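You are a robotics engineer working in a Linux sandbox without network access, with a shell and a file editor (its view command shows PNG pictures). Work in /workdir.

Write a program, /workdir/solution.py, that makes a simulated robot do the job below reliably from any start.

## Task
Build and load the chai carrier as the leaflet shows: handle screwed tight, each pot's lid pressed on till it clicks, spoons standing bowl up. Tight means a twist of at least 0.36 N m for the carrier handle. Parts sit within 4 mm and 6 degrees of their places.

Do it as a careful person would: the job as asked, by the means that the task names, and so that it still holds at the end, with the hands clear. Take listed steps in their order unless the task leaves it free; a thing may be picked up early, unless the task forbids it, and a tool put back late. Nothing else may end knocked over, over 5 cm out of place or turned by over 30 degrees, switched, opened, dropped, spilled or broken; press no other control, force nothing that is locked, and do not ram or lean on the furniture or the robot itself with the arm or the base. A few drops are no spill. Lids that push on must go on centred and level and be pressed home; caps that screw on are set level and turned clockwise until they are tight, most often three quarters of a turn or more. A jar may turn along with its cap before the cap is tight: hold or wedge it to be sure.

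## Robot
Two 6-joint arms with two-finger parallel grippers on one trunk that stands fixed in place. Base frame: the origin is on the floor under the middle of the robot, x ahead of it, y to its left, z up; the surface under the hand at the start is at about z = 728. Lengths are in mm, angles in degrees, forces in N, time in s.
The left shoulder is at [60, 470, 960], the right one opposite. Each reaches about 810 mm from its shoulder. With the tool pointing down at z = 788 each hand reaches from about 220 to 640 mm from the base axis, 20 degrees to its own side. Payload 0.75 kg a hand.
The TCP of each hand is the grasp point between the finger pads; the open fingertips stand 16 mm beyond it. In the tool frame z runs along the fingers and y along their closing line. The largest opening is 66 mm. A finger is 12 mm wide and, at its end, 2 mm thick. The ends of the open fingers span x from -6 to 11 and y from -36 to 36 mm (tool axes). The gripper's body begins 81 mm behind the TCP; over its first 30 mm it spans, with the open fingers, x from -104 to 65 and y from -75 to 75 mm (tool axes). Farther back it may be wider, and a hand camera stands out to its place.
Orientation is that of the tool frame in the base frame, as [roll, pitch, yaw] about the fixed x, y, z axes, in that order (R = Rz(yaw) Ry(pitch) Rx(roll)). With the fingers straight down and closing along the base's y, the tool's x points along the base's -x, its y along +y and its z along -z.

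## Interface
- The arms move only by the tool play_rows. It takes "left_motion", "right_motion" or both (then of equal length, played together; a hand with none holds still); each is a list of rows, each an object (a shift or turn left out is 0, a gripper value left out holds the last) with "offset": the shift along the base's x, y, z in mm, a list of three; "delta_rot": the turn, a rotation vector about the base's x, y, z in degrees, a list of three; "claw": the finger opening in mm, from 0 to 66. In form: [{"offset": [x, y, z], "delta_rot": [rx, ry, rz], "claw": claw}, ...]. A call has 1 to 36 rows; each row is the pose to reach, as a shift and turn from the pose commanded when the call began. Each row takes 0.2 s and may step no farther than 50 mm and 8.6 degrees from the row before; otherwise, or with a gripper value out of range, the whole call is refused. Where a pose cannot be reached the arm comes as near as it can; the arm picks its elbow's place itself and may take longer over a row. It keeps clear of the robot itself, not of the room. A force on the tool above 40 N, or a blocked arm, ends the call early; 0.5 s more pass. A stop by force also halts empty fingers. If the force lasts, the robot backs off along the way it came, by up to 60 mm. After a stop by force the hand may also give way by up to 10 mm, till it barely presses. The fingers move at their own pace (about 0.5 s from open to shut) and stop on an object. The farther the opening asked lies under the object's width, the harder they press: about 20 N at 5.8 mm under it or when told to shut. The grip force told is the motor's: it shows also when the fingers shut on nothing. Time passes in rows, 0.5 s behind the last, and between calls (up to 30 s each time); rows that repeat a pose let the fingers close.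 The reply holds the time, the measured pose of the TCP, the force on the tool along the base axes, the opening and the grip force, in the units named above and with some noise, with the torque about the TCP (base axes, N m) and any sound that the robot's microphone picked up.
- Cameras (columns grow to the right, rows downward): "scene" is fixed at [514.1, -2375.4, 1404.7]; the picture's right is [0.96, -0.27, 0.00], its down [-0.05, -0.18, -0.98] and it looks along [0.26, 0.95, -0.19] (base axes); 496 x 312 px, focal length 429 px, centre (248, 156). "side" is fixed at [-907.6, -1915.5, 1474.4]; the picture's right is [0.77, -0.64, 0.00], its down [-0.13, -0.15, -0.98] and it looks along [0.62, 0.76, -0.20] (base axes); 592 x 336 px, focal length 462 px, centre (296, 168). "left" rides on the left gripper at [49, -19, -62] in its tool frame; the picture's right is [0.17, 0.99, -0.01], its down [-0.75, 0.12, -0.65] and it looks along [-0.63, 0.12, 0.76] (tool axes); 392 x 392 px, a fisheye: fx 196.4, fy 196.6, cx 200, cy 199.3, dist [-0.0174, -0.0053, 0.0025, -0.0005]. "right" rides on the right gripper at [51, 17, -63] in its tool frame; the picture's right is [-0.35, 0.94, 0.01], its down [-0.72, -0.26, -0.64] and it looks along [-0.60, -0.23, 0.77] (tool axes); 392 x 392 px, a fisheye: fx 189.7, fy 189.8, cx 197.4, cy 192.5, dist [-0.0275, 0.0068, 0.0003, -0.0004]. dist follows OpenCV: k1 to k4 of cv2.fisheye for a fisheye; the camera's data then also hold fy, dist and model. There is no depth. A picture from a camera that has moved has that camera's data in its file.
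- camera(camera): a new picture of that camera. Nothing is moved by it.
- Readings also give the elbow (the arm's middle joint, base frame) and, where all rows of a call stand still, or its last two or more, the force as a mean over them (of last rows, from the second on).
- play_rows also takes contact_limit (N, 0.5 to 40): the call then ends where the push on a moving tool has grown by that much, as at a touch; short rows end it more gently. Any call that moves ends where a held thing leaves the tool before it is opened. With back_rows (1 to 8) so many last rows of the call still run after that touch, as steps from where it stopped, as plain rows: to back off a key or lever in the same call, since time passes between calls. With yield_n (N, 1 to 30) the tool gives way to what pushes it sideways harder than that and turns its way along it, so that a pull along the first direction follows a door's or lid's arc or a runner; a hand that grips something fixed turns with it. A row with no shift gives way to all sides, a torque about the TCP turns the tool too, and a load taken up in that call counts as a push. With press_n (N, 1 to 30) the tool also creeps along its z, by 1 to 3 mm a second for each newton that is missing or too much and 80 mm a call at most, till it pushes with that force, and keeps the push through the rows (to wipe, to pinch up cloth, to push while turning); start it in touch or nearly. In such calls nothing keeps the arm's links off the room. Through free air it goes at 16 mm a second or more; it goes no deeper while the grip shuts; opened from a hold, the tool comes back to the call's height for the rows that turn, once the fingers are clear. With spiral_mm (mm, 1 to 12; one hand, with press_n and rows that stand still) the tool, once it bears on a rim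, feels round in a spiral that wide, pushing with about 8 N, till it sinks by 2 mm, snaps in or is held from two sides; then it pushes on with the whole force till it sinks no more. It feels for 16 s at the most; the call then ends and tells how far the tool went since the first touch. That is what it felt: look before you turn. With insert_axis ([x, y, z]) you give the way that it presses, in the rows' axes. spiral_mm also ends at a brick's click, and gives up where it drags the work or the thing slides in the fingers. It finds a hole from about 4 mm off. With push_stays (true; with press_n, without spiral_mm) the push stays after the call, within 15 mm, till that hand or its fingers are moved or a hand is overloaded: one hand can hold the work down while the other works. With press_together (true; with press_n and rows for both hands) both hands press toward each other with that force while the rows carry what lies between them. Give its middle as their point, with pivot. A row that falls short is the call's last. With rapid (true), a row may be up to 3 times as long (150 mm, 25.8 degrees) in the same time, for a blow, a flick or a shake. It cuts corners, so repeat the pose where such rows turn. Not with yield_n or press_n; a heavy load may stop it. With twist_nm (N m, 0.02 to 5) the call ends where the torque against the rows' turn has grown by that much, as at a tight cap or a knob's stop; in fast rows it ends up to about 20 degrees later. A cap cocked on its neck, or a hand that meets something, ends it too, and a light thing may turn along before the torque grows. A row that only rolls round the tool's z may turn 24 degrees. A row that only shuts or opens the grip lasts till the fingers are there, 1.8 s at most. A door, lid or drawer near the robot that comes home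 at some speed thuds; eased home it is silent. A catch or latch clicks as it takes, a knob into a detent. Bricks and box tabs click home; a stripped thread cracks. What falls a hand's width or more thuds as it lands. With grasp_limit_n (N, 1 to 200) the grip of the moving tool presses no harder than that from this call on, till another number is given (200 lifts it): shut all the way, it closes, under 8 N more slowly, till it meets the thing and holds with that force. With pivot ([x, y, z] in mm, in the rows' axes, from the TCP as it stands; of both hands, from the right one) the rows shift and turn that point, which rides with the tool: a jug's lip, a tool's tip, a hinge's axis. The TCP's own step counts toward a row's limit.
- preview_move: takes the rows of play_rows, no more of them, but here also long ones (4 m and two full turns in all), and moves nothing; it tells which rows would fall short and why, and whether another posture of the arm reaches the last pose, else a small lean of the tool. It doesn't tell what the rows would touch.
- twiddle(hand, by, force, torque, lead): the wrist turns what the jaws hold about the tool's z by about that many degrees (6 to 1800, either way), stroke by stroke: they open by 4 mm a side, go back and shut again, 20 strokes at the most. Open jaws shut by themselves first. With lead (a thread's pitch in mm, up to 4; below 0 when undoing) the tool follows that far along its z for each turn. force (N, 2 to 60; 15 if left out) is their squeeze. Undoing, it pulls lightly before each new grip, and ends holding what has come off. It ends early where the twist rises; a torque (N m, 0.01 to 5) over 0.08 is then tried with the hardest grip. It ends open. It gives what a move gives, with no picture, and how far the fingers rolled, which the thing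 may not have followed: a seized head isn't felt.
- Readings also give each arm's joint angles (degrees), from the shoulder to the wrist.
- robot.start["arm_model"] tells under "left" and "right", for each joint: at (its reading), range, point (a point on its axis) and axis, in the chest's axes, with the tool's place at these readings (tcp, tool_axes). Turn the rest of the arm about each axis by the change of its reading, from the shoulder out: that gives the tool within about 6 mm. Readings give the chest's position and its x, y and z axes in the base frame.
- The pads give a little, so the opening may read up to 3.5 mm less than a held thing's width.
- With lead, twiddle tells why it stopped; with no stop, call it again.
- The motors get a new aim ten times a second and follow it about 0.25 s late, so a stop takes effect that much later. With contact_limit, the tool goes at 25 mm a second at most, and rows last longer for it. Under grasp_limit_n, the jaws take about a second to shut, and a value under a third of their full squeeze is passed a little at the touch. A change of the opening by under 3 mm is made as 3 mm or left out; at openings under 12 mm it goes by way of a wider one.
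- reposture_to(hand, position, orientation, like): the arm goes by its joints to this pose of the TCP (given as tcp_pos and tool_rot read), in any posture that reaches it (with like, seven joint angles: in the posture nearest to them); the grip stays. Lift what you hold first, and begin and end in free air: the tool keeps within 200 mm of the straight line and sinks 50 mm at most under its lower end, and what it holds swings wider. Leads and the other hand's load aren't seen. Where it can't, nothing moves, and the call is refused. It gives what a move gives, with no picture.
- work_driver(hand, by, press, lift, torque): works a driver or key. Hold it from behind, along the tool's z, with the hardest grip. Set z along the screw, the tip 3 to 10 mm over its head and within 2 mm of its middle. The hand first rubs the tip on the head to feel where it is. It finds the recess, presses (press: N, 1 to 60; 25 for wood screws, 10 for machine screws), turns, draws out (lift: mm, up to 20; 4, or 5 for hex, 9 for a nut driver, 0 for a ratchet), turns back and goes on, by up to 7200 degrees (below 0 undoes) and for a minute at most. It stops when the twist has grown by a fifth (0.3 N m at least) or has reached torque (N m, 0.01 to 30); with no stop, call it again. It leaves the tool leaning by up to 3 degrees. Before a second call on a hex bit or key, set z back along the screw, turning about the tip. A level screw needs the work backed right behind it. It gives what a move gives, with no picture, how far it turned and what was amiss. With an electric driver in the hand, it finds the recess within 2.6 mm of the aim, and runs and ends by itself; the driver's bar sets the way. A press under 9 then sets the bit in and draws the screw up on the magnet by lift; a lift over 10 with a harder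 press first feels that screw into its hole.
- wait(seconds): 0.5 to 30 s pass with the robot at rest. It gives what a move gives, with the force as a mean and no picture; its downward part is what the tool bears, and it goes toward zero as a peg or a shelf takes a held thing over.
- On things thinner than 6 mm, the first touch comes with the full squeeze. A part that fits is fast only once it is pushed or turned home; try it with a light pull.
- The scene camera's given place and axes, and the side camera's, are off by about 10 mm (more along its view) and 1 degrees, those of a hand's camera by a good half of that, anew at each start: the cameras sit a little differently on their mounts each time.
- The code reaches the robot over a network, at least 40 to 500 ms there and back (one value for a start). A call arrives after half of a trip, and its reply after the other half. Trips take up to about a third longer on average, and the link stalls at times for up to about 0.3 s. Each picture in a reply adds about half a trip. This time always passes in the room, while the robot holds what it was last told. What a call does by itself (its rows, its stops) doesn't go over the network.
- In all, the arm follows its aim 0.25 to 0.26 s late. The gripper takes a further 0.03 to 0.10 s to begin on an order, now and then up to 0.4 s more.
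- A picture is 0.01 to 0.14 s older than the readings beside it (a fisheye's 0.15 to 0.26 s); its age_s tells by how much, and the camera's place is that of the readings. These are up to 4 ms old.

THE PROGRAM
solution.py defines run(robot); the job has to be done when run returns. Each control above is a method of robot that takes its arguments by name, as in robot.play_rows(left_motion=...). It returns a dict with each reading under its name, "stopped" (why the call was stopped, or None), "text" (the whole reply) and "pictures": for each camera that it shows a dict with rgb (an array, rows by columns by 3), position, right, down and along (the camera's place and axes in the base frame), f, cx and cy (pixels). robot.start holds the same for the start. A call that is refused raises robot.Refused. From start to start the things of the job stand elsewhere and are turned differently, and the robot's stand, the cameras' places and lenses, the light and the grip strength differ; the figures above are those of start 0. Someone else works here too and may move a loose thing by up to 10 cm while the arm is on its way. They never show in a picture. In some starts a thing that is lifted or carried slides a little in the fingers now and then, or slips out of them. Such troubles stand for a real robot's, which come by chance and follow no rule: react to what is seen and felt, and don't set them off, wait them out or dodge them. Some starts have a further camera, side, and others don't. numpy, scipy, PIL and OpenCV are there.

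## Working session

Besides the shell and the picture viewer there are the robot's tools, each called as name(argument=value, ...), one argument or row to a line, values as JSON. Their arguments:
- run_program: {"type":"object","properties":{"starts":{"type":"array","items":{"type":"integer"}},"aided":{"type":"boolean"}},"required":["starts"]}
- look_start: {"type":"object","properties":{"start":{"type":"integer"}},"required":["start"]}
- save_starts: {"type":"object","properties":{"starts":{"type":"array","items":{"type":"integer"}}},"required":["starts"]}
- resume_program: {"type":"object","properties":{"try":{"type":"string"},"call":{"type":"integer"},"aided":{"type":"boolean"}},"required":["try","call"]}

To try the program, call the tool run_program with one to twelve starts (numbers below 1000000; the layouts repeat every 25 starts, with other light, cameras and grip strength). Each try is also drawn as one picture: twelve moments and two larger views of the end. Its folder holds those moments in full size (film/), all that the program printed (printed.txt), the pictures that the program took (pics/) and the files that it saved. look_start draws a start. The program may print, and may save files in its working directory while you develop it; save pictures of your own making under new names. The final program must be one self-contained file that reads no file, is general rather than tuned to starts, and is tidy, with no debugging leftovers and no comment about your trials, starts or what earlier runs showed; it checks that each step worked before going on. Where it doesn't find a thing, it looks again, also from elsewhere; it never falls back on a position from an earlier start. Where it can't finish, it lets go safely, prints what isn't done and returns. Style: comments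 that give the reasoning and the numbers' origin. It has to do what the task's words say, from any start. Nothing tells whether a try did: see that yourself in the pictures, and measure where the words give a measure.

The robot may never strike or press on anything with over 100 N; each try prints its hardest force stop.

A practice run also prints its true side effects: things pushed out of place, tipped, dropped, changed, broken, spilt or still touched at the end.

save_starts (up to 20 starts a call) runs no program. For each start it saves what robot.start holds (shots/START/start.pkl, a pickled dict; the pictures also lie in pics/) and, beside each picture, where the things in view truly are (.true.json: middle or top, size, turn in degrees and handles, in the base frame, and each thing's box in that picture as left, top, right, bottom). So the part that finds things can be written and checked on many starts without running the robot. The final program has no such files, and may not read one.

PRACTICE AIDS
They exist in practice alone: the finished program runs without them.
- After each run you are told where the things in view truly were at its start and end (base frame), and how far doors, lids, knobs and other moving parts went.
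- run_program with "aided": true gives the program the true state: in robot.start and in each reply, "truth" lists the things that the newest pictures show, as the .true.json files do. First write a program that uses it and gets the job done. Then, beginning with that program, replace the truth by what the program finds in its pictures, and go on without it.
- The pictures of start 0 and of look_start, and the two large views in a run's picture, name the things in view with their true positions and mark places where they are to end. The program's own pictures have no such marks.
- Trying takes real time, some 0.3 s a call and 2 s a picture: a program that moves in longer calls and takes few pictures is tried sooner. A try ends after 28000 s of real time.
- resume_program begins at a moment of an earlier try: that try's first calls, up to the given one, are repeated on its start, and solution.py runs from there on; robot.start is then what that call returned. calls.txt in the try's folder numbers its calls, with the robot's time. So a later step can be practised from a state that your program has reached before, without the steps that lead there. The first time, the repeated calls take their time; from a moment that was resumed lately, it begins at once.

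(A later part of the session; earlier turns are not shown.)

```bash
cd /workdir && cat src/35_shapes.py src/dev.py; cat tools/fin.py
```

```text
# --------------------------------------------------------------------------------------
# The parts. All sizes were measured in close pictures of the hand cameras.
# --------------------------------------------------------------------------------------
def spheres(points, radius):
    return np.c_[points, np.broadcast_to(radius, len(points))]


def rod(a, b, radius, spacing):
    return spheres(np.linspace(a, b, int(norm(np.subtract(b, a)) / spacing) + 2), radius)


@functools.lru_cache(maxsize=200)
def hull_faces(corners):
    return np.unique(ConvexHull(np.reshape(corners, (-1, 3))).equations.round(4), axis=0)


def faces_of(piece):
    return hull_faces(tuple(piece.ravel().tolist()))


def behind(solid, points, eye, margin):
    """Which of the points lie behind the faces of some convex pieces, grown by a margin."""
    hidden = np.zeros(len(points), bool)
    for faces in solid:
        near = points @ faces[:, :3].T + faces[:, 3] - margin
        fall = near - (faces[:, :3] @ eye + faces[:, 3] - margin) + 1e-9
        enters = np.where(fall > 0, near / fall, 0).max(1).clip(0)
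        hidden |= enters < np.where(fall < 0, near / fall, 1).min(1).clip(max=1)
    return hidden


def lathe(*sections):
    """Cones on the z axis from (bottom, top, radius) or (bottom, top, radius, top radius)."""
    return [(s[0] * Z, s[1] * Z, s[2], s[-1]) for s in sections]


class Shape:
    """A solid of cones, boxes and ovals in its own axes, with z = 0 at its foot. It gives
    its outline for the cameras, convex pieces for when it is carried, and spheres for when
    it is in the way."""

    def __init__(self, cones=(), boxes=(), ovals=(), lines=(), spacing=4.0, see_through=False):
        self.cones, self.ovals, self.spacing, self.see_through = cones, ovals, spacing, see_through
        self.pieces, lines, balls = [], list(lines), []
        ends = [(*point, radius) for a, b, ra, rb in cones for point, radius in ((a, ra), (b, rb))]
        for a, b, ra, rb in cones:
            rims = [(frame(point, b - a, Y), radius) for point, radius in ((a, ra), (b, rb))]
            self.pieces.append(np.vstack([placed(at, ring(0, r, 14))[:, :3] for at, r in rims]))
            for at, r in rims:
                balls += [spheres(placed(at, ring(0, k * r, int(k * r * 0.7) + 3))[:, :3], 0.3) for k in (1, 0.6)]
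                if not see_through and ends.count((*origin(at), r)) == 1:  # not a smooth joint
                    lines.append(placed(at, ring(0, r, int(5 * r / spacing) + 6)))
            part = np.linspace(0, 1, int(norm(b - a) / 8) + 3)[1:-1]
            balls.append(spheres(a + np.outer(part, b - a), np.minimum(
                ra + part * (rb - ra), np.minimum(part, 1 - part) * norm(b - a))))
        for xs, ys, zs in boxes:
            corners = box(xs, ys, zs)
            self.pieces.append(corners)
            lines += [edge(a, b, int(norm(b - a) / spacing / 2) + 1)
                      for i, a in enumerate(corners) for b in corners[:i] if np.sum(a != b) == 1]
            balls.append(spheres(box(*[np.linspace(hi, lo, int((hi - lo) / spacing / 2.7) + 1)
                                       for lo, hi in (xs, ys, zs)]), 0.3))
        for centre, radii in ovals:
            self.pieces.append(centre + radii * unit(box(*[(-1, 0, 1)] * 3)))
            balls.append(spheres(self.pieces[-1], 0.5))
        self.lines, self.spheres = np.vstack(lines), np.vstack(balls)
        self.faces = [faces_of(piece) for piece in self.pieces]
        self.corners = np.vstack(self.pieces)
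        self.middle = (self.corners.min(0) + self.corners.max(0)) / 2
        self.size = norm(self.corners - self.middle).max()

    def outline(self, eye):
        """The edges and contours that can be seen from a point."""
        lines = [self.lines]
        for a, b, ra, rb in self.cones:
            at = frame(a, b - a, eye - a)
            away, _, height = apply(inv(at), eye)
            facing = (ra + (rb - ra) * height / norm(b - a)) / away
            if abs(facing) < 0.95:
                for out in heading(np.degrees(np.arccos(facing)) * np.array([1, -1])) @ at[:3, :3].T:
                    lines.append(edge(a + ra * out, b + rb * out, int(norm(b - a) / self.spacing) + 2))
        for centre, radii in self.ovals:
            circle = placed(frame(0 * Z, (eye - centre) / radii, X + Y + Z), ring(0, 1, 30))
            lines.append(np.c_[centre + circle[:, :3] * radii, unit(circle[:, 3:6] * radii), circle[:, 6]])
        lines = np.vstack(lines)
        return lines[~self.hides(lines[:, :3] + 0.3 * unit(eye - lines[:, :3]), eye, -0.1)]

    def hides(self, points, eye, margin):
        return behind([] if self.see_through else self.faces, points, eye, margin)


# The ring plate and the base have x along their length; the plate has z = 0 on its top.
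BIG_HOLES = box((-128, -50, 50, 128), (40, -40), [0])
PIN_HOLES = box((-89, 89), [0], [0])
SPOON_HOLES = box([0], (58, -58), [0])
HOLE_RADIUS = 25.7
PLATE_OUTLINE = np.vstack([ring(c, HOLE_RADIUS, 28) for c in BIG_HOLES]
                          + [ring(c, 3.9, 8) for c in (*PIN_HOLES, 0 * Z)]
                          + [ring(c, 3.4, 8) for c in SPOON_HOLES] + [rectangle(162.2, 74.2, 0)])
# Heights above the table: the plate's top on its wooden rest, and the parts of the carrier.
PLATE_REST, TRAY_FLOOR, PLATE_SEAT, PIN_TOP, STUD_TOP = 19.0, 4.0, 41.0, 48.0, 56.0
LEANING = turn(0, -20)  # a leaflet
BAR_HEIGHT = 131.2  # the axis of the handle's wooden bar above its socket's mouth


class Perforated(Shape):
    """The ring plate: thin, and things show through its holes."""

    def outline(self, eye):
        away = norm(PLATE_OUTLINE[:, :3] - eye)
        return PLATE_OUTLINE[away < max(10 * eye[2], away.min() + 15)]  # seen edge on, its holes would fit any line

    def hides(self, points, eye, margin):
        crossing = points + (eye - points) * (points[:, 2:] / (points[:, 2:] - eye[2] + 1e-9))
        return ((points[:, 2] * eye[2] < -np.abs(eye[2])) & np.all(np.abs(crossing) < [163, 75, 1], 1)
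                & (cdist(crossing, BIG_HOLES).min(1) > HOLE_RADIUS - margin))


SHAPES = {
    "plate": Perforated(boxes=[((-162, 162), (-74, 74), (-3, 0))]),
    "base": Shape(lathe((TRAY_FLOOR, STUD_TOP - 0.5, 3.8))
                  + [(at + a, at + b, ra, rb) for at in PIN_HOLES
                     for a, b, ra, rb in lathe((TRAY_FLOOR, 38, 7), (38, PIN_TOP, 3))]
                  + [(at + TRAY_FLOOR * Z, at + 19 * Z, 8.5, 8.5) for at in SPOON_HOLES],
                  boxes=[((-165, 165), (-77, 77), (0, 10))]),
    "sleeve": Shape(lathe((0, 34, 11)), lines=[ring(34 * Z, 4.6, 10)], spacing=3),
    "handle": Shape(lathe((0, 17.5, 12.9), (17.5, 25.5, 12.8, 5), (25.5, BAR_HEIGHT - 9, 5))
                    + [(x0 * X + BAR_HEIGHT * Z, x1 * X + BAR_HEIGHT * Z, r0, r1)
                       for x0, x1, r0, r1 in ((-39.6, 0, 8, 10.8), (0, 39.6, 10.8, 8))]),
    "glass": Shape(lathe((0, 85, 21, 28.5)), spacing=9, see_through=True,
                   lines=[ring(85 * Z, 27.7, 44, RIDGE), ring(7 * Z, 20, 16, RIDGE), ring(1 * Z, 20, 20, RIDGE)]),
    "pot": Shape(lathe((1, 69.3, 24.3)), lines=[ring(69.3 * Z, 22.3, 30)]),
    "lid": Shape(lathe((0, 11, 28), (11, 22, 6), (22, 27, 8))),
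    "spoon": Shape(lathe((0, 86, 2.55)), ovals=[(102 * Z, np.array([12, 3.5, 18]))],
                   lines=[ring(0, 2.55, 40)]),  # its tip is small, but counts much
    # Not parts of the carrier: the plate's rest, and the block that the spoons stand in.
    "rest": Shape(boxes=[((-95, -83), (-69, 69), (0, 16)), ((83, 95), (-69, 69), (0, 16)),
                         ((-84, 84), (-6, 6), (0, 6))]),
    "block": Shape(boxes=[((-40, 40), (-22, 22), (6, 36)), ((-100, 40), (-30, 30), (0, 6))], spacing=3),
    # Only in the way: the tiffin's bowls, and the leaflets, which lean back over their feet.
    "bowl": Shape(lathe((0, 52, 50)), spacing=6),
    "leaflet": Shape(boxes=[((-206, 206), (0, 3), (0, 300))], spacing=9,
                     lines=[placed(inv(LEANING), edge([x, 0, 1], [x, 150, 1], 16)) for x in (-207, 207)]),
}
SHAPES["leaflet"].spheres[:, 3] = 12  # its place is found only roughly
BLOCK_HOLES = box((-22, 22), [0], [6])


class Thing:
    """A part with its pose on the table; while an arm holds it, that arm knows the pose."""

    def __init__(self, name, pose):
        self.name, self.kind = name, name.split()[-1]
        self.shape, self.pose = SHAPES[self.kind], pose
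        self.seat = None  # once it is fitted: its pose in the axes of the base

    @property
    def middle(self):
        return apply(self.pose, self.shape.middle)

    @property
    def stands_in_hole(self):
        return self.kind == "spoon" and lean(self.pose) < 20

    def spheres(self):
        return spheres(apply(self.pose, self.shape.spheres[:, :3]), self.shape.spheres[:, 3])

    def takes_up(self, point, margin):
        """Whether it stands on that spot of the table."""
        local = apply(inv(self.pose), np.r_[point[:2], self.middle[2]])
        if self.kind == "base":
            local[2] = TRAY_FLOOR
        return any(np.all(faces[:, :3] @ local + faces[:, 3] < margin) for faces in self.shape.faces)

    def hides(self, points, eye):
        """Which points it hides from the eye."""
        rays = unit(points - eye)
        if norm(np.cross(rays, self.middle - eye)).min() > self.shape.size:
            return np.zeros(len(points), bool)
        return self.shape.hides(apply(inv(self.pose), points), apply(inv(self.pose), eye), 1.0)


# ---------------- development only ----------------
import pickle, time, traceback, sys, io
np.set_printoptions(precision=1, suppress=True, linewidth=220)
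DEV = {'views': [], 'calls': 0, 'log': [], 'truth': {}, 'clock': 0, 'rec': []}
def _fmt(a): return round(float(a), 2) if isinstance(a, (float, np.floating)) else a
def note(*a): print(f"[{DEV['calls']}/{len(DEV['views'])}]", *map(_fmt, a))
def record(tag, *a): DEV['rec'].append((tag, DEV['calls'], len(DEV['views']), a))
class Spy:
    def __init__(s, robot): s._r = robot; s.start = robot.start; s.Refused = robot.Refused
    def __getattr__(s, name):
        f = getattr(s._r, name)
        def call(**kw):
            r = f(**kw); DEV['calls'] += 1
            DEV.update({k: v for k, v in r.items() if k.endswith(('_tcp_pos', '_grip_force'))})
            if 'truth' in r:
                for t in r['truth']:
                    old = [o for o in DEV['truth'] if o['name'] == t['name'] and all(norm(np.subtract(o['centre'], n['centre'])) > 9 for n in r['truth'] if n['name'] == t['name'])]
                    d = [round(norm(np.subtract(DEV[a + '_tcp_pos'], t['centre']))) for a in ('left', 'right')]
                    held = any(DEV[a + '_grip_force'] > 5 and k < (130 + 120 * ('slide_carrier' in [f.name for f in traceback.extract_stack()])) for a, k in zip(('left', 'right'), d))
                    if old and not held and not ('spoon' in t['name'] and t['tilt'] < 8 and min(d) < 50) and 'slide_carrier' not in [f.name for f in traceback.extract_stack()] and not DEV.get('quiet') and all(norm(np.subtract(o['centre'], t['centre'])) > 9 for o in DEV['truth'] if o['name'] == t['name']):
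                        note('!!MOVED', t['name'], old[0]['centre'], t['centre'], t['tilt'], 'hands', d)
                DEV['truth'] = r['truth']
            DEV['clock'] = r.get('clock', DEV['clock'])
            DEV['log'].append((DEV['calls'], name, kw, {k: v for k, v in r.items() if k not in ('pictures',)}))
            extra = {k: v for k, v in r.items() if not k.startswith(('left_', 'right_', 'chest', 'head', 'left joints', 'right joints')) and k not in ('text', 'truth', 'pictures', 'clock', 'taken', 'stops so far') and v}
            if extra: note('   robot says', extra)
            return r
        return call
_look = Arm.look
def _devlook(self):
    v = _look(self); v.index = len(DEV['views']); v.truth = DEV['truth']; v.call = DEV['calls']; c = copy.copy(v); c.rgb = cv2.imencode('.png', v.rgb)[1]; c.clear = cv2.imencode('.png', v.clear)[1]; DEV['views'].append(c); return v
Arm.look = _devlook
_follow = Arm.follow
def _devfollow(self, path, **o):
    q0 = self.q.copy(); r = _follow(self, path, **o)
    record('follow', self.side, q0, np.array(path), self.q.copy(), self.aim(), self.sense.copy(), self.command_known, r, getattr(self.held, 'name', None)); return r
Arm.follow = _devfollow
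def feel(a): return np.r_[a.reply[a.side + '_wrist_force']], 100 * np.r_[a.reply[a.side + '_torque']], a.width, a.reply[a.side + '_grip_force']
View.__getstate__ = lambda s: {k: v for k, v in s.__dict__.items() if k != 'tone'}
class _P(pickle.Pickler):
    def persistent_id(s, o):
        if isinstance(o, Spy): return 'ROBOT'
        if isinstance(o, type) and globals().get(o.__name__) is o and o.__module__ == Arm.__module__: return o.__name__
def dump(name, obj):
    with open(name, 'wb') as f: _P(f).dump(obj)
def load(name, robot=None):
    class U(pickle.Unpickler):
        def persistent_load(s, pid): return robot if pid == 'ROBOT' else globals()[pid]
    return U(open(name, 'rb')).load()
RESUME = None
DEV['step'] = 0
def checkpoint(room):
    dump(f'ck_{DEV["step"]}.pkl', (DEV['calls'], room)); note('CHECKPOINT', DEV['step'], 'clock', DEV['clock']); DEV['step'] += 1
    if DEV['step'] > DEV.get('last', 99): raise SystemExit
def resume(robot, room, steps):
    if not RESUME: return room, steps
    DEV['calls'], room = load(f'/workdir/runs/{RESUME[0]}/ck_{RESUME[1]}.pkl', robot); DEV['step'] = RESUME[1] + 1
    if isinstance(room, tuple): room = room[0]; room.homes = {'rest': room.rest_home, 'base': room.base_home}; room.wanted = dict(STOCK, rest=1); room.in_work = None
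    for t in room.things: t.shape = SHAPES[t.kind]
    if len(room.arms) > 1: room.arms[1].partner, room.arms[0].partner = room.arms
    room.facing = getattr(room, 'facing', 0.)
    return room, steps[DEV['step']:]
def rel(name, spot=None):
    "true pose relative to the base"
    b = true('base')
    if not b: return None
    b = b[0]; B = shift([*b['centre'][:2], b['foot_top_z'][0]]) @ turn(2, wrap(b['yaw'] + 90, 180) - 90)
    r = [(apply(inv(B), t['centre'])[:2], t['foot_top_z'][0] - b['foot_top_z'][0], t['tilt']) for t in true(name) if t['name'].endswith(name)]
    return [x for x in r if spot is None or norm(x[0] - np.array(spot)[:2]) < 30]
def stock_errors(room):
    out = []
    for t in room.things:
        T = [x for x in DEV['truth'] if x['name'].endswith(t.kind) and (t.name == t.kind or t.name.split()[0] in x['name'])]
        e = min([norm((t.middle - x['centre'])[:2]) for x in T], default=0)
        if e > 10: out.append((t.name, t.middle, round(e)))
    return out
def true(name): return [t for t in DEV['truth'] if name in t['name']]
def tsay(name): return [(t['centre'], t['yaw'], t['tilt']) for t in true(name)]
_run = run
def run(robot):
    t0 = time.time(); DEV['truth'] = robot.start.get('truth', {})
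    if RESUME: Room.__init__ = lambda *a: None
    try: _run(Spy(robot))
    except SystemExit: pass
    except Exception: print(traceback.format_exc())
    finally:
        dump('views.pkl', DEV['views']); dump('log.pkl', DEV['log']); dump('rec.pkl', DEV['rec'])
        import resource; print('real', round(time.time() - t0), 'MB', resource.getrusage(0).ru_maxrss // 1000, 'cpu', round(time.process_time())); print(' ' * 3000)
exec(open('off.py').read())
# final true offsets from the places, by kind
rows={}
for d in sorted(glob.glob(f'/workdir/runs/{sys.argv[1]}')):
    if 'built and loaded' not in open(d+'/printed.txt').read(): continue
    L=rd(d.split('/')[-1],'log');T=[l[3]['truth'] for l in L if 'truth' in l[3]][-1]
    b=[t for t in T if t['name']=='carrier base'][0];B=shift([*b['centre'][:2],b['foot_top_z'][0]])@turn(2,wrap(b['yaw']+90,180)-90)
    for t in T:
        k=t['name'].split()[-1]
        P={'glass':BIG_HOLES,'pot':BIG_HOLES,'lid':BIG_HOLES,'spoon':SPOON_HOLES,'plate':[0*Z],'handle':[0*Z],'sleeve':[0*Z]}.get(k)
        if P is None: continue
        p=apply(inv(B),t['centre']);e=norm((np.array(P)-p)[:,:2]).min()
        rows.setdefault(k,[]).append((e,t['tilt'],t['foot_top_z'][0]-b['foot_top_z'][0]))
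for k,r in rows.items():
    r=np.array(r);print(k,len(r),'off pct50/90/99/max',np.percentile(r[:,0],[50,90,99,100]),'>4:',(r[:,0]>4).sum(),'tilt',np.bincount(np.int32(r[:,1])),'z',np.unique(r[:,2]))
```

```bash
cd /workdir && cat src/50_room.py && sed -n '/^def move_carrier/,$p' src/55_survey.py | head -120; grep -n "^def \|^class " src/55_survey.py src/30_view.py src/20_arm.py src/10_geometry.py
```

```text
# --------------------------------------------------------------------------------------
# What stands where, and ways through it.
# --------------------------------------------------------------------------------------
# The rest of the hand in tool axes, as convex pieces (from the task's figures and from
# pictures of one hand by the other): the fingers' rail, the wrist, the bracket on its back.
HAND_BODY = [box((-30, 25), (-75, 75), (-76, -102)), box((-32, 28), (-30, 30), (-100, -215)),
             box((-115, -30), (-23, 23), (-88, -137))]
CAMERA_BODY = box((-14, 14), (-14, 14), (3, -20))  # in the camera's axes
# The robot's own deck, where rows are cut short: it ends at x = 180 and z = 840, and bears the arms' feet.
DECK = np.vstack([rod([x, -600, 820], [x, 600, 820], 21, 15) for x in (160, 125)]
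                 + [rod([100, y, 860], [60, y, 990], 70, 45) for y in (-470, 470)])
# A way leaves each of its ends by one of these steps aside, and then by one of the rises.
SIDESTEPS = [0 * Z, *[far * heading(angle) + 15 * Z for far in (35, 75) for angle in range(0, 360, 45)]]
KEPT_LEVEL = ("pot", "plate")  # one would spill, the other swing in the fingers
RISES = (0, 50, 100, 160, 220)
RESERVE = 2.5  # room that a plan leaves, since a grip never comes out quite as planned


def hand_pieces(arm):
    return HAND_BODY + [apply(arm.told_mount, CAMERA_BODY)]


def clearance(poses, pieces, obstacles, floor=-np.inf):
    """Least gap between the convex pieces, at each of the poses, and the spheres or the
    floor. Gaps over 30 mm are not told apart."""
    if len(poses) > 300:  # in lots, to spare memory
        return np.concatenate([clearance(lot, pieces, obstacles, floor)
                               for lot in np.array_split(poses, len(poses) // 300 + 1)])
    gap = np.full(len(poses), 30.0)
    for piece in pieces if len(poses) else []:
        corners = apply(poses, piece)
        gap = np.minimum(gap, corners[..., 2].min(1) - floor)
        reach = obstacles[:, 3:] + 30
        near = obstacles[np.all((obstacles[:, :3] + reach > corners.min((0, 1)))
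                                & (obstacles[:, :3] - reach < corners.max((0, 1))), 1)]
        apart = cdist(corners.mean(1), near[:, :3]) - near[:, 3] - norm(piece - piece.mean(0)).max()
        i, j = np.nonzero(apart < gap[:, None])
        local = np.einsum("nij,ni->nj", poses[i, :3, :3], near[j, :3] - origin(poses)[i])
        faces = faces_of(piece)
        np.minimum.at(gap, i, (local @ faces[:, :3].T + faces[:, 3]).max(1) - near[j, 3])
    return gap


class Room:
    """The table and everything on it, as spheres that the hands keep away from."""

    def __init__(self, robot):
        self.arms = [Arm(robot, "left"), Arm(robot, "right")]
        self.arms[1].partner, self.arms[0].partner = self.arms
        self.table = TABLE_ABOUT
        # Till the table has been surveyed, nothing goes lower than the tallest part stands.
        self.floor = TABLE_ABOUT + 160
        self.centre = None  # the spot of the table where the ring plate lay
        self.facing = 0.0  # the way from there to the back of the table
        self.ground = None  # the sides of the patch of table that the parts stood on
        self.things, self.fixtures = [], [DECK]
        self.wanted = dict(STOCK)  # how many of each thing there have to be
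        self.homes = {}  # where the things stood that are moved only for a while
        self.in_work = None  # the thing that was handled last
        self.failed = []  # tool poses at which something went wrong
        self.reserve = RESERVE

    def all(self, name):
        return [thing for thing in self.things if thing.name == name]

    def one(self, name):
        if not self.all(name):
            raise Trouble(f"the {name} is nowhere to be seen")
        return self.all(name)[0]

    def loose(self, name):
        return [thing for thing in self.all(name) if thing.seat is None]

    def carrier(self):
        return [thing for thing in self.things if thing.seat is not None or thing.kind == "base"]

    def top_of_carrier(self):
        return self.one("plate" if any(thing.kind == "plate" for thing in self.carrier()) else "base")

    def on_table(self, ahead, aside):
        """Spots so far from the centre toward the back of the table, and so far to its left."""
        return apply(shift(self.centre) @ turn(2, self.facing), box(ahead, aside, [0]))

    def nearest_arm(self, point):
        return min(self.arms, key=lambda arm: norm(origin(arm.shoulder) - point))

    def resting(self, but=None):
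        return [thing for thing in self.things if thing not in (but, *[arm.held for arm in self.arms])]

    def obstacles(self, ignore=()):
        return np.vstack([t.spheres() for t in self.resting() if t not in ignore] + self.fixtures)

    def body_of(self, arm):
        """An arm's hand, forearm and load, as an obstacle to the other arm."""
        wrist = apply(arm.pose, -HAND * Z)
        hand = [(a + b) / 2 for piece in hand_pieces(arm) for i, a in enumerate(piece) for b in piece[i:]]
        parts = [spheres(apply(arm.pose, np.vstack(finger_pieces(arm.width) + hand)), 12),
                 rod(apply(arm.pose, -70 * Z), wrist, 35, 25), rod(wrist, arm.reply[arm.side + "_elbow"], 45, 40)]
        if arm.held:
            arm.held.pose = arm.pose @ arm.in_hand
            parts.append(arm.held.spheres())
        return np.vstack(parts)

    def home(self, arm):
        """Out to the arm's own side, high over the table and out of the other's way."""
        return arm.solve(aimed(origin(arm.nominal) + [300, -60 * arm.sign, 50], -12 * arm.sign, 10))[0]

    def raised(self, arm, q, rise):
        """The way straight up from a posture, drawn in toward the shoulder where it must be."""
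        pose = arm.true_pose(q)
        for back in (0, 0.3, 0.6, 1.0) if rise else ():
            path = arm.straight(shift(rise * (Z - back * heading(arm.outward(origin(pose))))) @ pose, q, 20)
            if path is not None:
                return path
        return []

    def route(self, arm, goal):
        """Motor angles that lead to a posture without touching anything, or None."""
        pieces = finger_pieces(arm.width) + hand_pieces(arm)
        if arm.held:
            pieces += [apply(arm.in_hand, piece) for piece in arm.held.shape.pieces]
        ends, other = arm.true_pose(np.array([arm.q, goal])), self.body_of(arm.partner)
        other[:, 3] += max(clearance(ends, pieces, other).min() - 12, 0)  # a wide berth, if the ends allow
        obstacles = np.vstack([self.obstacles(), other])
        end_gaps = clearance(ends, pieces, obstacles, self.floor)
        if end_gaps[1] < -3:
            return None
        # Should these sag on a long way, their far edges drop by up to 80 and 40 mm.
        far = arm.held and np.abs(goal - arm.q).max() > 25
        wanted_rise = {"plate": 160, "rest": 100}.get(arm.held.kind, 0) if far else 0

        def lack(path):
            """How much of its safe distance a path lacks at the worst; 1 is a touch."""
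            path = np.array(path)
            poses = arm.true_pose(np.vstack([path, (path[1:] + path[:-1]) / 2]))
            if np.abs(np.diff(path, axis=0)).max(initial=0) > 31 or self.spills(arm, poses):
                return np.inf
            # 22 mm allows for sag and cut corners; near the ends, what they leave will do.
            away = cdist(origin(poses), origin(ends))
            need = np.minimum(22, (np.minimum(end_gaps - 2, 10) + 0.12 * np.maximum(away - 40, 0)).min(1))
            # Away from the ends, stay over the glasses too: one may have been moved.
            aside = cdist(origin(poses)[:, :2], origin(ends)[:, :2]).min(1)
            floor = np.maximum(self.floor, self.table + 80 * (aside > 80))
            return max(0, ((need - clearance(poses, pieces, obstacles, floor)) / np.maximum(need, 5)).max())

        def exits(q, steps):
            """The best way out to each height."""
            legs = [[q] + leg for step in steps
                    for leg in [arm.straight(shift(step) @ arm.true_pose(q), q, 12)] if leg]
            legs = [leg for leg in legs if lack(leg) < 0.6] or [[q]]
            return [min((leg + self.raised(arm, leg[-1], rise) for leg in legs), key=lack) for rise in RISES]

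        best = (0.6, None)
        for steps, via in ((SIDESTEPS[:1], []), (SIDESTEPS, []), (SIDESTEPS, [self.home(arm)])):
            if not via:
                lasts = exits(goal, steps)
                pairs = [(first, last[::-1], min(up, down)) for up, first in zip(RISES, exits(arm.q, steps))
                         for down, last in zip(RISES, lasts)]
            for path, last, rise in sorted(pairs, key=lambda pair: len(pair[0] + pair[1])):
                for q in via + last[:1]:
                    path = path + self.sweep(arm, path[-1], q)
                path = path + last[1:]
                best = min(best, (max(lack(path), (wanted_rise - rise) / 300), path[1:]), key=lambda pair: pair[0])
                if best[0] < 0.1:
                    return best[1]
        note('tight route', best[0])  #DEV
        return best[1]

    def spills(self, arm, poses):
        return arm.held and arm.held.kind in KEPT_LEVEL and \
            lean(poses @ arm.in_hand).max() > lean(arm.pose @ arm.in_hand) + 12

    def sweep(self, arm, start, goal):
        """Evenly from one posture to another, with what is held kept level if it has to be."""
        count = int(np.max(np.abs(goal - start) / [3.5, 3.5, 4.5, 7, 6, 7])) + 1
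        path = np.linspace(start, goal, count + 1)[1:]
        if arm.held and arm.held.kind in KEPT_LEVEL:
            ups = np.linspace(*axis_of(arm.true_pose(np.array([start, goal])) @ arm.in_hand), count + 1)[1:]
            for q, up in zip(path, unit(ups)):
                wrist = arm.true_pose(q) @ shift(-HAND * Z)
                righting = np.degrees(np.cross(axis_of(wrist @ arm.in_hand), up)) @ wrist[:3, :3]
                upright, ok = arm.solve(wrist @ twist(np.r_[0, 0, 0, righting]) @ shift(HAND * Z))
                if ok:
                    q[:] = upright
        return list(path)

    def travel(self, arm, goal):
        path = self.route(arm, goal)
        if path is None:
            self.failed.append(arm.true_pose(goal))
            raise Trouble(f"no free way for the {arm.side} arm")
        arm.extra_trail *= 0.7
        stopped = arm.follow(path)
        if stopped:
            raise Trouble(f"the {arm.side} arm was stopped on its way: {stopped}")
        miss = untwist(inv(arm.true_pose(goal)) @ arm.pose)
        arm.command_known &= norm(miss[:3]) < 6 and norm(miss[3:]) < 1  # what friction can explain
        arm.fix_command()
        if norm(origin(arm.pose) - origin(arm.true_pose(goal))) > 14:
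            raise Trouble(f"the {arm.side} arm is held up at {origin(arm.pose).round()}")

    def is_parked(self, arm):
        return norm(origin(arm.pose) - origin(arm.true_pose(self.home(arm)))) < 30

    def park(self, arm):
        if not self.is_parked(arm):
            self.travel(arm, self.home(arm))

    def look_at(self, arm, point, swing=0, tilt=5, away=210):
        """Take a picture of a spot, from about `away` with the least tilt that the arm can
        reach; steeper if the deck would hide it. Gives it in a list, empty if there is no way."""
        if arm not in self.arms:
            return []
        if not arm.partner.held:
            self.park(arm.partner)
        for more in (0, 50, 100):
            tilts = np.r_[tilt:62:4.0, tilt - 4:-25:-4.0]
            q, ok = arm.solve(aimed(point, arm.outward(point) + swing, tilts)
                              @ shift(np.outer(away + more + tilts, [0.08, 0, -1])))
            in_sight = ok & past_deck(origin(arm.true_pose(q) @ arm.mount), point - 40 * X)
            for goal in q[in_sight if in_sight.any() else ok][:4:3]:
                pose, pieces = arm.true_pose(goal[None]), finger_pieces(arm.width) + hand_pieces(arm)
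                obstacles = np.vstack([self.obstacles(), self.body_of(arm.partner) + [0, 0, 0, 18]])
                if clearance(pose, pieces, obstacles, self.floor) > 12 and self.route(arm, goal) is not None:
                    try:
                        self.travel(arm, goal)
                    except Trouble as trouble:  # a picture from where it has got to may do as well
                        print(f"On the way to look: {trouble}.")
                    return [arm.look()]
        return []


def move_carrier(room, pose):
    room.one("base").pose = pose
    for thing in room.things:
        if thing.seat is not None:
            thing.pose = pose @ thing.seat


def locate_carrier(room, views, spot=0 * Z):
    """Measure the carrier anew, by the ring plate once that is on. Whatever calibration has
    left over is taken up so that the given spot of the carrier comes out right."""
    base, part = room.one("base"), room.top_of_carrier()
    seat = np.eye(4) if part is base else part.seat
    best, screens = None, [thing for thing in room.things if thing is not part]
    for y, x, yaw in zip(*combos((0, -9, 9), (0, -9, 9), (0, -5, 5))):
        guess = level(base.pose, room.table) @ shift([x, y, 0]) @ turn(2, yaw)
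        fit = Fit(part.shape.outline, guess @ seat, views, (8, 8, 2, 0.4, 0.4, 3), (8, 6, 4, 3, 2, 2),
                  screens, guess @ shift(spot))
        if best is None or fit.share > best.share + 0.05:
            best = fit
        if best.share > 0.62:
            break
    pose = best.pose @ inv(seat) @ shift(spot)
    note('carrier', best.share, best.count, untwist(inv(level(base.pose, room.table) @ shift(spot)) @ pose))  #DEV
    unmoved = norm(origin(pose) - apply(base.pose, spot)) < 2.5  # a glimpse is enough to tell that
    seen = best.share > 0.52 and best.count > (14 if unmoved and best.share > 0.7 else 35 if best.share > 0.8 else 50)
    if seen:
        move_carrier(room, level(pose, origin(pose)[2]) @ shift(-spot))
    return seen


def find_carrier(room, arm=None):
    """Look at the carrier, and search round about if it has been moved."""
    base = room.one("base")
    views = look_round(room, base.middle, (0,), arm)
    if views and not locate_carrier(room, views):
        name, rise = ("base", 0) if room.top_of_carrier() is base else ("plate", PLATE_SEAT - PLATE_REST)
        views += look_round(room, base.middle, (-35, 35), arm)
        for found in search(name, views, patch(base.middle, 320), room.table + rise, [], yaws=room.facing + CROSSWISE):
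            move_carrier(room, level(found.pose, room.table))


def look_round(room, spot, swings=(-35, 0, 35), arm=None):
    spot = np.r_[spot[:2], room.table + 20]
    return [view for swing in swings for view in room.look_at(arm or room.nearest_arm(spot), spot, swing, 20)]


def look_again(room, everywhere):
    """After trouble: find anew the thing that was being handled, near its last spot or else
    anywhere, standing or lying. Till then the hands keep above all that may have moved."""
    def review(things, grid, least):
        merits = {}
        for thing in things:
            near = [view for view in best_views(thing, views) if norm(view.eye - thing.middle) < 450]
            found = refit_widely(thing, near, room.resting())
            if found.in_view > 0.4 or found.merit > 1 or thing is room.in_work:  # what is out of sight is not missed
                thing.pose, merits[thing] = found.pose, found.merit
        sure = [thing for thing in room.things if merits.get(thing, least) >= least]
        room.things = list(sure)
        take_stock(room, views, grid, 2)
        for thing, merit in merits.items():  # a faint sight of it counts unless a clearer one turns up
            like = room.all(thing.name)
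            if 1 < merit < least and not any(other.takes_up(thing.middle, 15) for other in like):
                weaker = [other for other in like if other not in [*sure, *merits] and other.merit < merit + 0.1]
                if len(like) < room.wanted[thing.name]:
                    room.things.append(thing)
                elif weaker:
                    room.things[room.things.index(weaker[-1])] = thing

    thing, views = room.in_work, []
    loose = [other for other in room.resting() if other.name in room.wanted and other not in room.carrier()]
    room.floor = room.table + 110
    try:
        find_carrier(room)
        if thing in loose:
            views += look_round(room, thing.middle)
            review(room.all("block") + room.loose("spoon") if thing.kind == "spoon" else [thing],
                   patch(thing.middle, 130 + thing.shape.size), 1.4)
        if everywhere or any(len(room.all(name)) < count for name, count in room.wanted.items()):
            views += survey(room, 25 * (-1)**len(room.failed))
            review([other for other in loose if other in room.things], region(room), 1)
        note('looked again', stock_errors(room))  #DEV
    finally:
        room.floor = room.table


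src/55_survey.py:14:def survey(room, swing=0):
src/55_survey.py:23:def region(room, ahead=(-200, 520), aside=(-620, 500)):
src/55_survey.py:29:def map_clutter(room, views):
src/55_survey.py:43:def take_stock(room, views, grid, ways=1):
src/55_survey.py:56:def prepare(room):
src/55_survey.py:77:def level(pose, height):
src/55_survey.py:82:def move_carrier(room, pose):
src/55_survey.py:89:def locate_carrier(room, views, spot=0 * Z):
src/55_survey.py:112:def find_carrier(room, arm=None):
src/55_survey.py:123:def look_round(room, spot, swings=(-35, 0, 35), arm=None):
src/55_survey.py:128:def look_again(room, everywhere):
src/30_view.py:16:def told_pose(picture):
src/30_view.py:23:def sample(image, pixels):
src/30_view.py:31:def blur(image, sigma):
src/30_view.py:35:def finger_pieces(opening, finger=FINGER_FELT):
src/30_view.py:39:def past_deck(eye, points):
src/30_view.py:45:class View:
src/30_view.py:147:def ring(centre, radius, count, kind=STEP):
src/30_view.py:153:def edge(a, b, count, kind=STEP):
src/30_view.py:159:def rectangle(half_x, half_y, height, spacing=8):
src/30_view.py:165:def placed(pose, outline):
src/30_view.py:169:class Fit:
src/30_view.py:212:def level_grid(x_range, y_range, cell=CELL):
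src/30_view.py:217:def patch(spot, half, cell=CELL):
src/30_view.py:221:def edge_field(tone, clear, sigma=1.0, floor=0.03):
src/30_view.py:231:def circle_score(field, radius):
src/20_arm.py:17:class Trouble(Exception):
src/20_arm.py:21:def forward(shoulder, q):
src/20_arm.py:29:def backward(shoulder, pose):
src/20_arm.py:45:def trails(q):
src/20_arm.py:54:class Arm:
src/10_geometry.py:28:def norm(v):
src/10_geometry.py:32:def unit(v):
src/10_geometry.py:36:def wrap(angle, period=360.0):
src/10_geometry.py:40:def bearing(v):
src/10_geometry.py:45:def heading(angle):
src/10_geometry.py:51:def shift(v):
src/10_geometry.py:58:def turn(axis, angle):
src/10_geometry.py:69:def twist(v):
src/10_geometry.py:76:def untwist(pose):
src/10_geometry.py:80:def inv(pose):
src/10_geometry.py:84:def origin(pose):
src/10_geometry.py:88:def apart(a, b):
src/10_geometry.py:93:def axis_of(pose, index=2):
src/10_geometry.py:97:def lean(pose):
src/10_geometry.py:102:def apply(pose, points):
src/10_geometry.py:108:def frame(point, z_axis, x_hint):
src/10_geometry.py:117:def between(a, b, part):
src/10_geometry.py:121:def aimed(point, azimuth, tilt, roll=0.0):
src/10_geometry.py:127:def slopes_of(function, values, step=0.01):
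src/10_geometry.py:134:def combos(*ranges):
src/10_geometry.py:139:def box(xs, ys, zs):
```

```bash
cd /workdir && sed -n '/^class Arm/,$p' src/20_arm.py && sed -n '/^class Fit/,$p' src/30_view.py; cat tools/off.py; cat tools/tilts.py
```

```text
class Arm:
    """One arm: turns true poses into rows, and readings into true poses."""

    def __init__(self, robot, side):
        self.robot, self.side, self.partner = robot, side, None
        self.sign = 1 if side == "left" else -1
        start = robot.start
        self.nominal = shift(np.add(start["arm_model"][side]["point"][1], start["chest position"]))
        # What calibration corrects: the shoulder's place, the joints' zeros, the camera.
        self.shoulder, self.zeros = self.nominal, np.zeros(6)
        self.heard = ""  # the sounds during this arm's moves
        self.read(start)
        self.told_mount = inv(self.reading) @ told_pose(start["pictures"][side])
        self.mount, self.mount_firmness = self.told_mount, np.eye(6)
        self.extra_trail = np.zeros((2, 6))
        self.guess_command()
        self.lens_radius = self.grey = None
        self.held = self.in_hand = self.held_width = None  # the thing in the fingers, its pose and width there
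        self.taken_from = self.taken_at = None  # its pose and the hand's when it was taken

    def read(self, reply):
        self.reply = reply
        self.heard += reply.get("heard") or ""
        self.reading = shift(reply[self.side + "_tcp_pos"])
        self.reading[:3, :3] = Rotation.from_euler(
            "xyz", reply[self.side + "_tool_rot"], degrees=True).as_matrix()
        self.width = reply[self.side + "_gripper_width"]
        # The told joint angles come in tenths of a degree, a millimetre at the hand.
        self.q = backward(self.nominal, self.reading)[0]

    def true_pose(self, q):
        return forward(self.shoulder, q + self.zeros)

    @property
    def pose(self):
        return self.true_pose(self.q)

    def solve(self, pose):
        """Motor angles for true poses, and whether each is within reach."""
        q, far = backward(self.shoulder, pose)
        q = q - self.zeros
        return q, (far < WRIST_REACH) & np.all((q > JOINT_LOW) & (q < JOINT_HIGH), -1)

    def outward(self, point):
        return bearing(point - origin(self.shoulder))

    def play(self, commands, claw=None, **options):
        """Send commanded poses as rows. Tells why the robot stopped early, if it did."""
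        poses = [self.command]
        for pose in commands:  # split what exceeds a row's 50 mm or 8.6 degrees
            last, step = poses[-1], untwist(inv(poses[-1]) @ pose)
            parts = int(max(norm(step[:3]) / 48, norm(step[3:]) / 8.2)) + 1
            poses += [between(last, pose, (i + 1) / parts) for i in range(parts)]
        for first in range(1, len(poses), 20):  # 20 rows turn less than half a turn
            chunk, rows = poses[first:first + 20], []
            for pose in chunk:
                rows.append({"offset": (origin(pose) - origin(self.command)).tolist(),
                             "delta_rot": untwist(pose @ inv(self.command))[3:].tolist()})
                if claw is not None:
                    rows[-1]["claw"] = float(np.clip(claw, 0, WIDE_OPEN))
            self.read(self.robot.play_rows(**{self.side + "_motion": rows}, **options))
            self.command = chunk[-1]
            short = [text for key, text in self.reply.items() if "out of reach" in key]
            for arm in (self, self.partner) if self.reply["stopped"] or short else ():
                arm.guess_command()
            if self.held and self.width < 0.55 * self.held_width:
                raise Trouble(f"the {self.let_go().name} has slipped out of the fingers")
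            if self.reply["stopped"] or short:
                return self.reply["stopped"] or short[0]
        return None

    def let_go(self):
        """Count the held thing as standing on its own from now on."""
        thing, self.held = self.held, None
        thing.pose = self.pose @ self.in_hand
        return thing

    def guess_command(self):
        """Rows count from the commanded pose, which is not told. At the start and after a
        stop of either arm it lies about where the arm stands, less its sag."""
        self.command = forward(self.nominal, self.q - trails(self.q).mean(0))
        self.command_known = False
        self.sense = np.zeros(6)  # the way each joint moved last
        self.effort = 0.0

    def fix_command(self):
        """Make the commanded pose known again by naming it outright."""
        if self.command_known:
            return
        angles = Rotation.from_matrix(self.command[:3, :3]).as_euler("xyz", degrees=True)
        try:
            self.read(self.robot.reposture_to(
                hand=self.side, position=origin(self.command).tolist(), orientation=angles.tolist(),
                like=list(self.reply[self.side + "_joint angles"])))
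        except self.robot.Refused:
            return
        self.command_known = not self.reply["stopped"]

    def aim(self):
        return backward(self.nominal, self.command)[0]

    def follow(self, path, effort=0.0, **options):
        """Go along motor angles, each joint aimed ahead by what it is going to trail, and
        by `effort` more. A joint that need not move keeps its aim; nor is it turned back
        through its whole friction for a trifle."""
        self.fix_command()
        at, aim, aims = self.q.copy(), self.aim() - self.effort, []
        for q in path:
            moves = np.abs(q - at + 0.03 * self.sense) > 0.07
            self.sense[moves] = np.sign(q - at)[moves]
            at[moves] = q[moves]
            aim = np.where(moves, at - np.choose(self.sense > 0, trails(q) + self.extra_trail), aim)
            aims.append(aim + effort)
        self.effort = effort
        # One more row at the end: the arm follows a quarter of a second late.
        return self.play(forward(self.nominal, aims + aims[-1:]), **options)

    def straight(self, goal, start=None, step=25.0):
        """Motor angles along a straight line to a pose, or None where that leaves the reach."""
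        path = [self.q if start is None else start]
        begin = self.true_pose(path[0])
        way = untwist(inv(begin) @ goal)
        count = int(max(norm(way[:3]) / step, norm(way[3:]) / min(step / 2, 6))) + 1
        for i in range(count):
            q, ok = self.solve(begin @ twist(way * (i + 1) / count))
            if not ok or np.abs(q - path[-1]).max() > 30:
                return None
            path.append(q)
        return path[1:]

    def move(self, goal, step=25.0, **options):
        """Straight to a pose, `step` mm to a row."""
        path = self.straight(goal, step=step)
        if path is None:
            raise Trouble(f"the {self.side} arm cannot reach {origin(goal).round()}")
        return self.follow(path, **options)

    def settle(self, goal, within=0.7, tries=5):
        """In free air: repeat a move till the readings say that the hand is there. The
        motors' aims come in steps, so each try lands anew within about 0.6 mm."""
        wanted = self.solve(goal)[0]
        for _ in range(tries):
            miss, asked = origin(self.pose) - origin(goal), wanted - self.q
            if norm(miss[:2]) < within and abs(miss[2]) < within + 1:
                break
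            self.move(goal, step=12.0)
            # Friction differs from place to place: allow for most of what was missed here.
            learnt = 0.5 * np.clip(self.q - wanted, -0.4, 0.4) * np.array([asked < -0.1, asked > 0.1])
            self.extra_trail = np.clip(self.extra_trail + learnt, -0.7, 0.7)

    def grip(self, opening, **options):
        self.play([self.command] * 2, claw=opening, **options)
        return self.width

    def strength(self):
        """How hard the empty fingers can squeeze."""
        opening = self.width
        self.grip(0, grasp_limit_n=200)
        force = self.reply[self.side + "_grip_force"]
        self.grip(opening)
        return force

    def look(self):
        return View(self, self.robot.camera(camera=self.side)["pictures"][self.side])


class Fit:
    """The pose at which a thing's outline lies on the edges in some views.

    outline(eye) gives the outline in the thing's own axes as seen from there. `slack` is
    how far the pose may plausibly be off the guess, along and about the axes of `about`.
    `share` tells how much of the visible outline found an edge within a pixel."""

    def __init__(self, outline, guess, views, slack, reaches=(6, 4, 3, 2, 2), screens=(), about=None):
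        offset = np.eye(4) if about is None else inv(about) @ guess
        root = np.array([untwist(n) for n in offset @ NUDGES[1:] @ inv(offset)]) / 0.01 / np.maximum(slack, 0.01)
        prior = root @ root.T
        self.pose = guess
        for reach in reaches:
            slopes, misses, weights, seen = [], [], [], []
            for view in views:
                local = outline(apply(inv(self.pose), view.eye))
                points = placed(self.pose, local)
                found, normal, weight, visible = view.find_edges(points, reach)
                for screen in screens:
                    visible = visible & ~screen.hides(points[:, :3], view.eye)
                nudged = self.pose @ NUDGES
                miss = ((view.project(apply(nudged, local[:, :3])) - found) * normal).sum(-1)
                slopes.append((miss[1:] - miss[0]).T / 0.01)
                misses.append(miss[0])
                weights.append(weight * visible)
                seen.append(visible)
            slope, miss, weight, seen = map(np.concatenate, (slopes, misses, weights, seen))
            drift, step = untwist(inv(guess) @ self.pose), np.zeros(6)
            for scale in np.array([1, 0.6, 0.4, 0.3, 0.3]) * reach:
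                # Neighbouring points err together, so each counts as good to 1 px only.
                trust = weight / (1 + ((miss + slope @ step) / scale)**2)**2
                self.firmness = slope.T @ (slope * trust[:, None])
                step = -np.linalg.solve(self.firmness + prior, slope.T @ (trust * miss) + prior @ drift)
            self.pose = self.pose @ twist(step)
        self.count, self.in_view = int(seen.sum()), seen.mean()
        self.share = float(weight @ (np.abs(miss + slope @ step) < 1)) / max(self.count, 1)
        self.doubt = np.sqrt(np.diag(np.linalg.inv(self.firmness + prior)))


NUDGES = np.array([twist(v) for v in np.vstack([np.zeros(6), 0.01 * np.eye(6)])])
CELL = 2.0  # the step of the level grids on which things are searched for


def level_grid(x_range, y_range, cell=CELL):
    xs, ys = np.meshgrid(np.arange(*x_range, cell), np.arange(*y_range, cell), indexing="ij")
    return np.dstack([xs, ys, 0 * xs]).astype(float)


def patch(spot, half, cell=CELL):
    return level_grid((-half, half), (-half, half), cell) + spot * [1, 1, 0]


def edge_field(tone, clear, sigma=1.0, floor=0.03):
    """Edge direction at each pixel as (cos, sin) of twice its angle, scaled by a strength
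    that saturates at 1, so that dark-on-light and light-on-dark count alike."""
    tone = blur(tone, sigma)
    d0, d1 = np.gradient(tone, axis=(0, 1))
    a, b, c = (d0 * d0).sum(2), (d1 * d1).sum(2), (d0 * d1).sum(2)
    clear = cv2.erode(np.uint8(clear), np.ones((3, 3)))
    return np.float32(np.dstack([a - b, 2 * c]) * (clear / (a + b + floor**2))[..., None])


def circle_score(field, radius):
    """How much of a circle of that radius (cells) about each cell lies on edges along it."""
    span = np.arange(-int(radius) - 3, int(radius) + 4)
    i, j = np.meshgrid(span, span, indexing="ij")
    band = np.exp(-0.5 * (np.hypot(i, j) - radius)**2)
    angle = 2 * np.arctan2(j, i)
    return sum(cv2.filter2D(field[..., k], -1, np.float32(band * wave(angle) / band.sum()),
                            borderType=cv2.BORDER_CONSTANT) for k, wave in enumerate((np.cos, np.sin)))


import glob,sys,types,time
from common import *
np.set_printoptions(precision=2,suppress=True,linewidth=220)
for f in sorted(glob.glob('/workdir/src/[0-9]*.py')): exec(compile(open(f).read(),f,'exec'))
class FakeRobot:
    def __init__(s,d): s.start=d
def over(view,outs=(),k=3,crop=None,mask=False,gamma=1):
    im=np.uint8((np.asarray(view.rgb)/255.)**gamma*255)
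    if mask is not False:
        m=view.clear if mask is True else mask
        im=im.copy();im[(cv2.dilate(m,np.ones((3,3)))-m)>0]=(0,0,255)
    im=cv2.resize(im,None,fx=k,fy=k,interpolation=cv2.INTER_CUBIC)
    for o,col in zip(outs,[(0,255,0),(255,0,255),(0,255,255),(255,255,0)]*20):
        for u in view.project(np.asarray(o)[:,:3]): cv2.circle(im,tuple(np.int32(((u+.5)*k-.5)*8)),8,col,-1,cv2.LINE_AA,3)
    if crop is not None:
        c=np.int32(view.project(np.asarray(crop[0],float))*k);h=int(crop[1]*k);im=np.pad(im,((h,h),(h,h),(0,0)));c=np.clip(c,0,392*k).astype(int);im=im[c[1]:c[1]+2*h,c[0]:c[0]+2*h]
    return im[::-1,::-1]
exec(compile(open('/workdir/src/dev.py').read(),'/workdir/src/dev.py','exec'))
np.set_printoptions(precision=2,suppress=True,linewidth=220)
def rd(run,name):
    r=load(glob.glob(f'/workdir/runs/{run}')[0]+f'/{name}.pkl')
    if name=='views':
        for v in r:
            if v.rgb.ndim<3: v.rgb=cv2.imdecode(v.rgb,-1);v.clear=cv2.imdecode(v.clear,-1)
    return r
def pin(view,at,half,n=400,outs=(),gamma=1,up=Z):
    "virtual pinhole picture looking at a point, +-half mm wide there"
    at=np.asarray(at,float);d=unit(at-view.eye);r=unit(np.cross(d,up));dn=np.cross(d,r)
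    u,v=np.meshgrid(*[np.linspace(-half,half,n)]*2)
    px=view.project(at+u[...,None]*r+v[...,None]*dn)
    im=cv2.remap(view.rgb,np.float32(px),None,cv2.INTER_CUBIC);im=np.uint8((im/255.)**gamma*255)
    for o,col in zip(outs,[(0,255,0),(255,0,255),(0,255,255),(255,255,0)]*20):
        P=np.asarray(o)[:,:3]-view.eye;P=P/(P@d)[:,None]*norm(at-view.eye)
        for a,b in zip(P@r,P@dn): cv2.circle(im,(int((a/half+1)/2*(n-1)*8),int((b/half+1)/2*(n-1)*8)),8,col,-1,cv2.LINE_AA,3)
    return im
def wire(piece,n=8):
    h=ConvexHull(piece);E=set()
    for s,nb,eq in zip(h.simplices,h.neighbors,h.equations):
        for k in range(3):
            if eq[:3]@h.equations[nb[k]][:3]<.999: E.add(tuple(sorted(np.delete(s,k))))
    return np.vstack([np.linspace(piece[a],piece[b],n) for a,b in E])
def surveys(pat='0[01][923]_start*'):
    return sorted([d.split('/')[-2] for d in glob.glob(f'/workdir/runs/{pat}/ck_sur.pkl')],key=lambda d:int(d.split('start')[1]))
def sur(d):
    V=rd(d,'views');_,(room,plate,G)=rd(d,'ck_sur');DEV['truth']=V[-1].truth;return V,room,plate,G
exec(open('off.py').read())
L=rd(sys.argv[1],'log');last=None
for c,n,kw,r in L:
    if 'truth' not in r: continue
    T=r['truth'];sp=[t for t in T if t['name']=='stirring spoon'];b=[t for t in T if t['name']=='carrier base']
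    s=[t['tilt'] for t in sp]+[int(b[0]['centre'][0])//20*20 if b else 0]
    if s!=last: print(c,n[:4],len(kw.get('left_motion',kw.get('right_motion',[]))),s,end=' | ')
    last=s
```

```bash
cd /workdir/tools && cat x.py; cat par.sh; cat ed.py; sed -n '/^def aimed/,/^def slopes/p;/^def apart/,/^def axis_of/p' ../src/10_geometry.py; sed -n 1,16p ../src/30_view.py; sed -n 35,38p ../src/30_view.py
```

```text
exec(open('off.py').read())
G=Grips((104*Z,np.arange(0,180,10),np.arange(0,85,7),9,8,34,0))
STROKE['spoon']=3
seen=set();runs=[]
for d in sorted(glob.glob('/workdir/runs/0[45]*/ck_18.pkl'),reverse=True):
    run=d.split('/')[-2];s=int(run.split('start')[1])
    _,room=rd(run,'ck_18');key=(s%25,*np.round(origin(room.homes['base'])[:2]/45))
    if key in seen: continue
    seen.add(key);runs.append((key,run,room))
for key,run,room in sorted(runs,key=lambda r:r[0])[int(sys.argv[1])::2]:
    for t in room.things: t.shape=SHAPES[t.kind]
    out=[]
    for sp in sorted(room.all('spoon'),key=lambda t:-origin(t.seat)[1]):
        p=Plan(room,sp,sp.pose[None],grips=Grips((104*Z,np.arange(0,360,10),np.arange(0,85,7),9,8,34,0)))
        out.append(f"{p.arm.side[0]} {p.cost:.1f} t{180-lean(sp.pose@p.grip):.0f} a{bearing(axis_of(sp.pose@p.grip)):.0f}")
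    print(key[0],run[-3:],origin(room.one('base').pose)[:2].round(),*out,sep=' | ',flush=True)
#!/bin/bash
export OMP_NUM_THREADS=1 OPENBLAS_NUM_THREADS=1
(python3 "$1" 0 "${@:2}" > /tmp/a.txt 2>/tmp/ea.txt & python3 "$1" 1 "${@:2}" > /tmp/b.txt 2>/tmp/eb.txt; wait); cat /tmp/a.txt /tmp/b.txt | sed 's/np.float..//g' | sort -s -n -k1,1; cat /tmp/ea.txt /tmp/eb.txt | grep -v '[~^]\{3\}' | tail -7
def sub(f,*pairs):
    f='/workdir/'+(f if '/' in f else 'src/'+f);s=open(f).read()
    for a,b in zip(pairs[::2],pairs[1::2]):
        if isinstance(a,tuple):
            assert s.count(a[0])==1,(f,a[0],s.count(a[0]));i=s.index(a[0]);j=s.index(a[1],i+1) if a[1] else len(s);s=s[:i]+b+s[j:]
        else:
            assert s.count(a)==1,(f,a,s.count(a));s=s.replace(a,b)
    open(f,'w').write(s)
def apart(a, b):
    """The level distance between two poses."""
    return norm((origin(a) - origin(b))[:2])


def axis_of(pose, index=2):
def aimed(point, azimuth, tilt, roll=0.0):
    """Tool pose whose fingers point `tilt` off straight down, toward `azimuth`.
    Without roll the closing line is level and the hand's camera is underneath."""
    return shift(point) @ turn(2, azimuth) @ turn(1, 180.0 - np.asarray(tilt)) @ turn(2, roll)


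def slopes_of(function, values, step=0.01):
# --------------------------------------------------------------------------------------
# Pictures, and fitting outlines to them.
# --------------------------------------------------------------------------------------
# Fits of the ring plate put the optical axis this far from the told picture centre.
CENTRE_SHIFT = np.array([0.5, 1.0])
# One finger with the jaws shut, in tool axes, as two convex pieces (triangulated from the
# hand cameras): the wedge that ends in the 12 mm tip, and the knuckle behind it.
FINGER_SEEN = [np.vstack([box((8.1, -3.7), (0, 2.6), [16]), box((19, -5), (3.5, 26), [-38])]),
               np.array([[x, y, z] for y in (3.5, 28) for x, z in
                         ((-5, -38), (19, -38), (24, -44), (24, -52), (17, -75), (-18, -75), (-6, -54))])]
# To the touch it is bulkier: its back runs straight from the tip to its slide on the rail.
FINGER_FELT = [np.vstack(FINGER_SEEN + [box((-31, 25), (3.5, 40), [-76])])]
STEP, RIDGE = 0, 1  # an outline shows as a change of colour, or as a thin bright line


def told_pose(picture):
def finger_pieces(opening, finger=FINGER_FELT):
    return [(piece + opening / 2 * Y) * [1, side, 1] for side in (1, -1) for piece in finger]
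```

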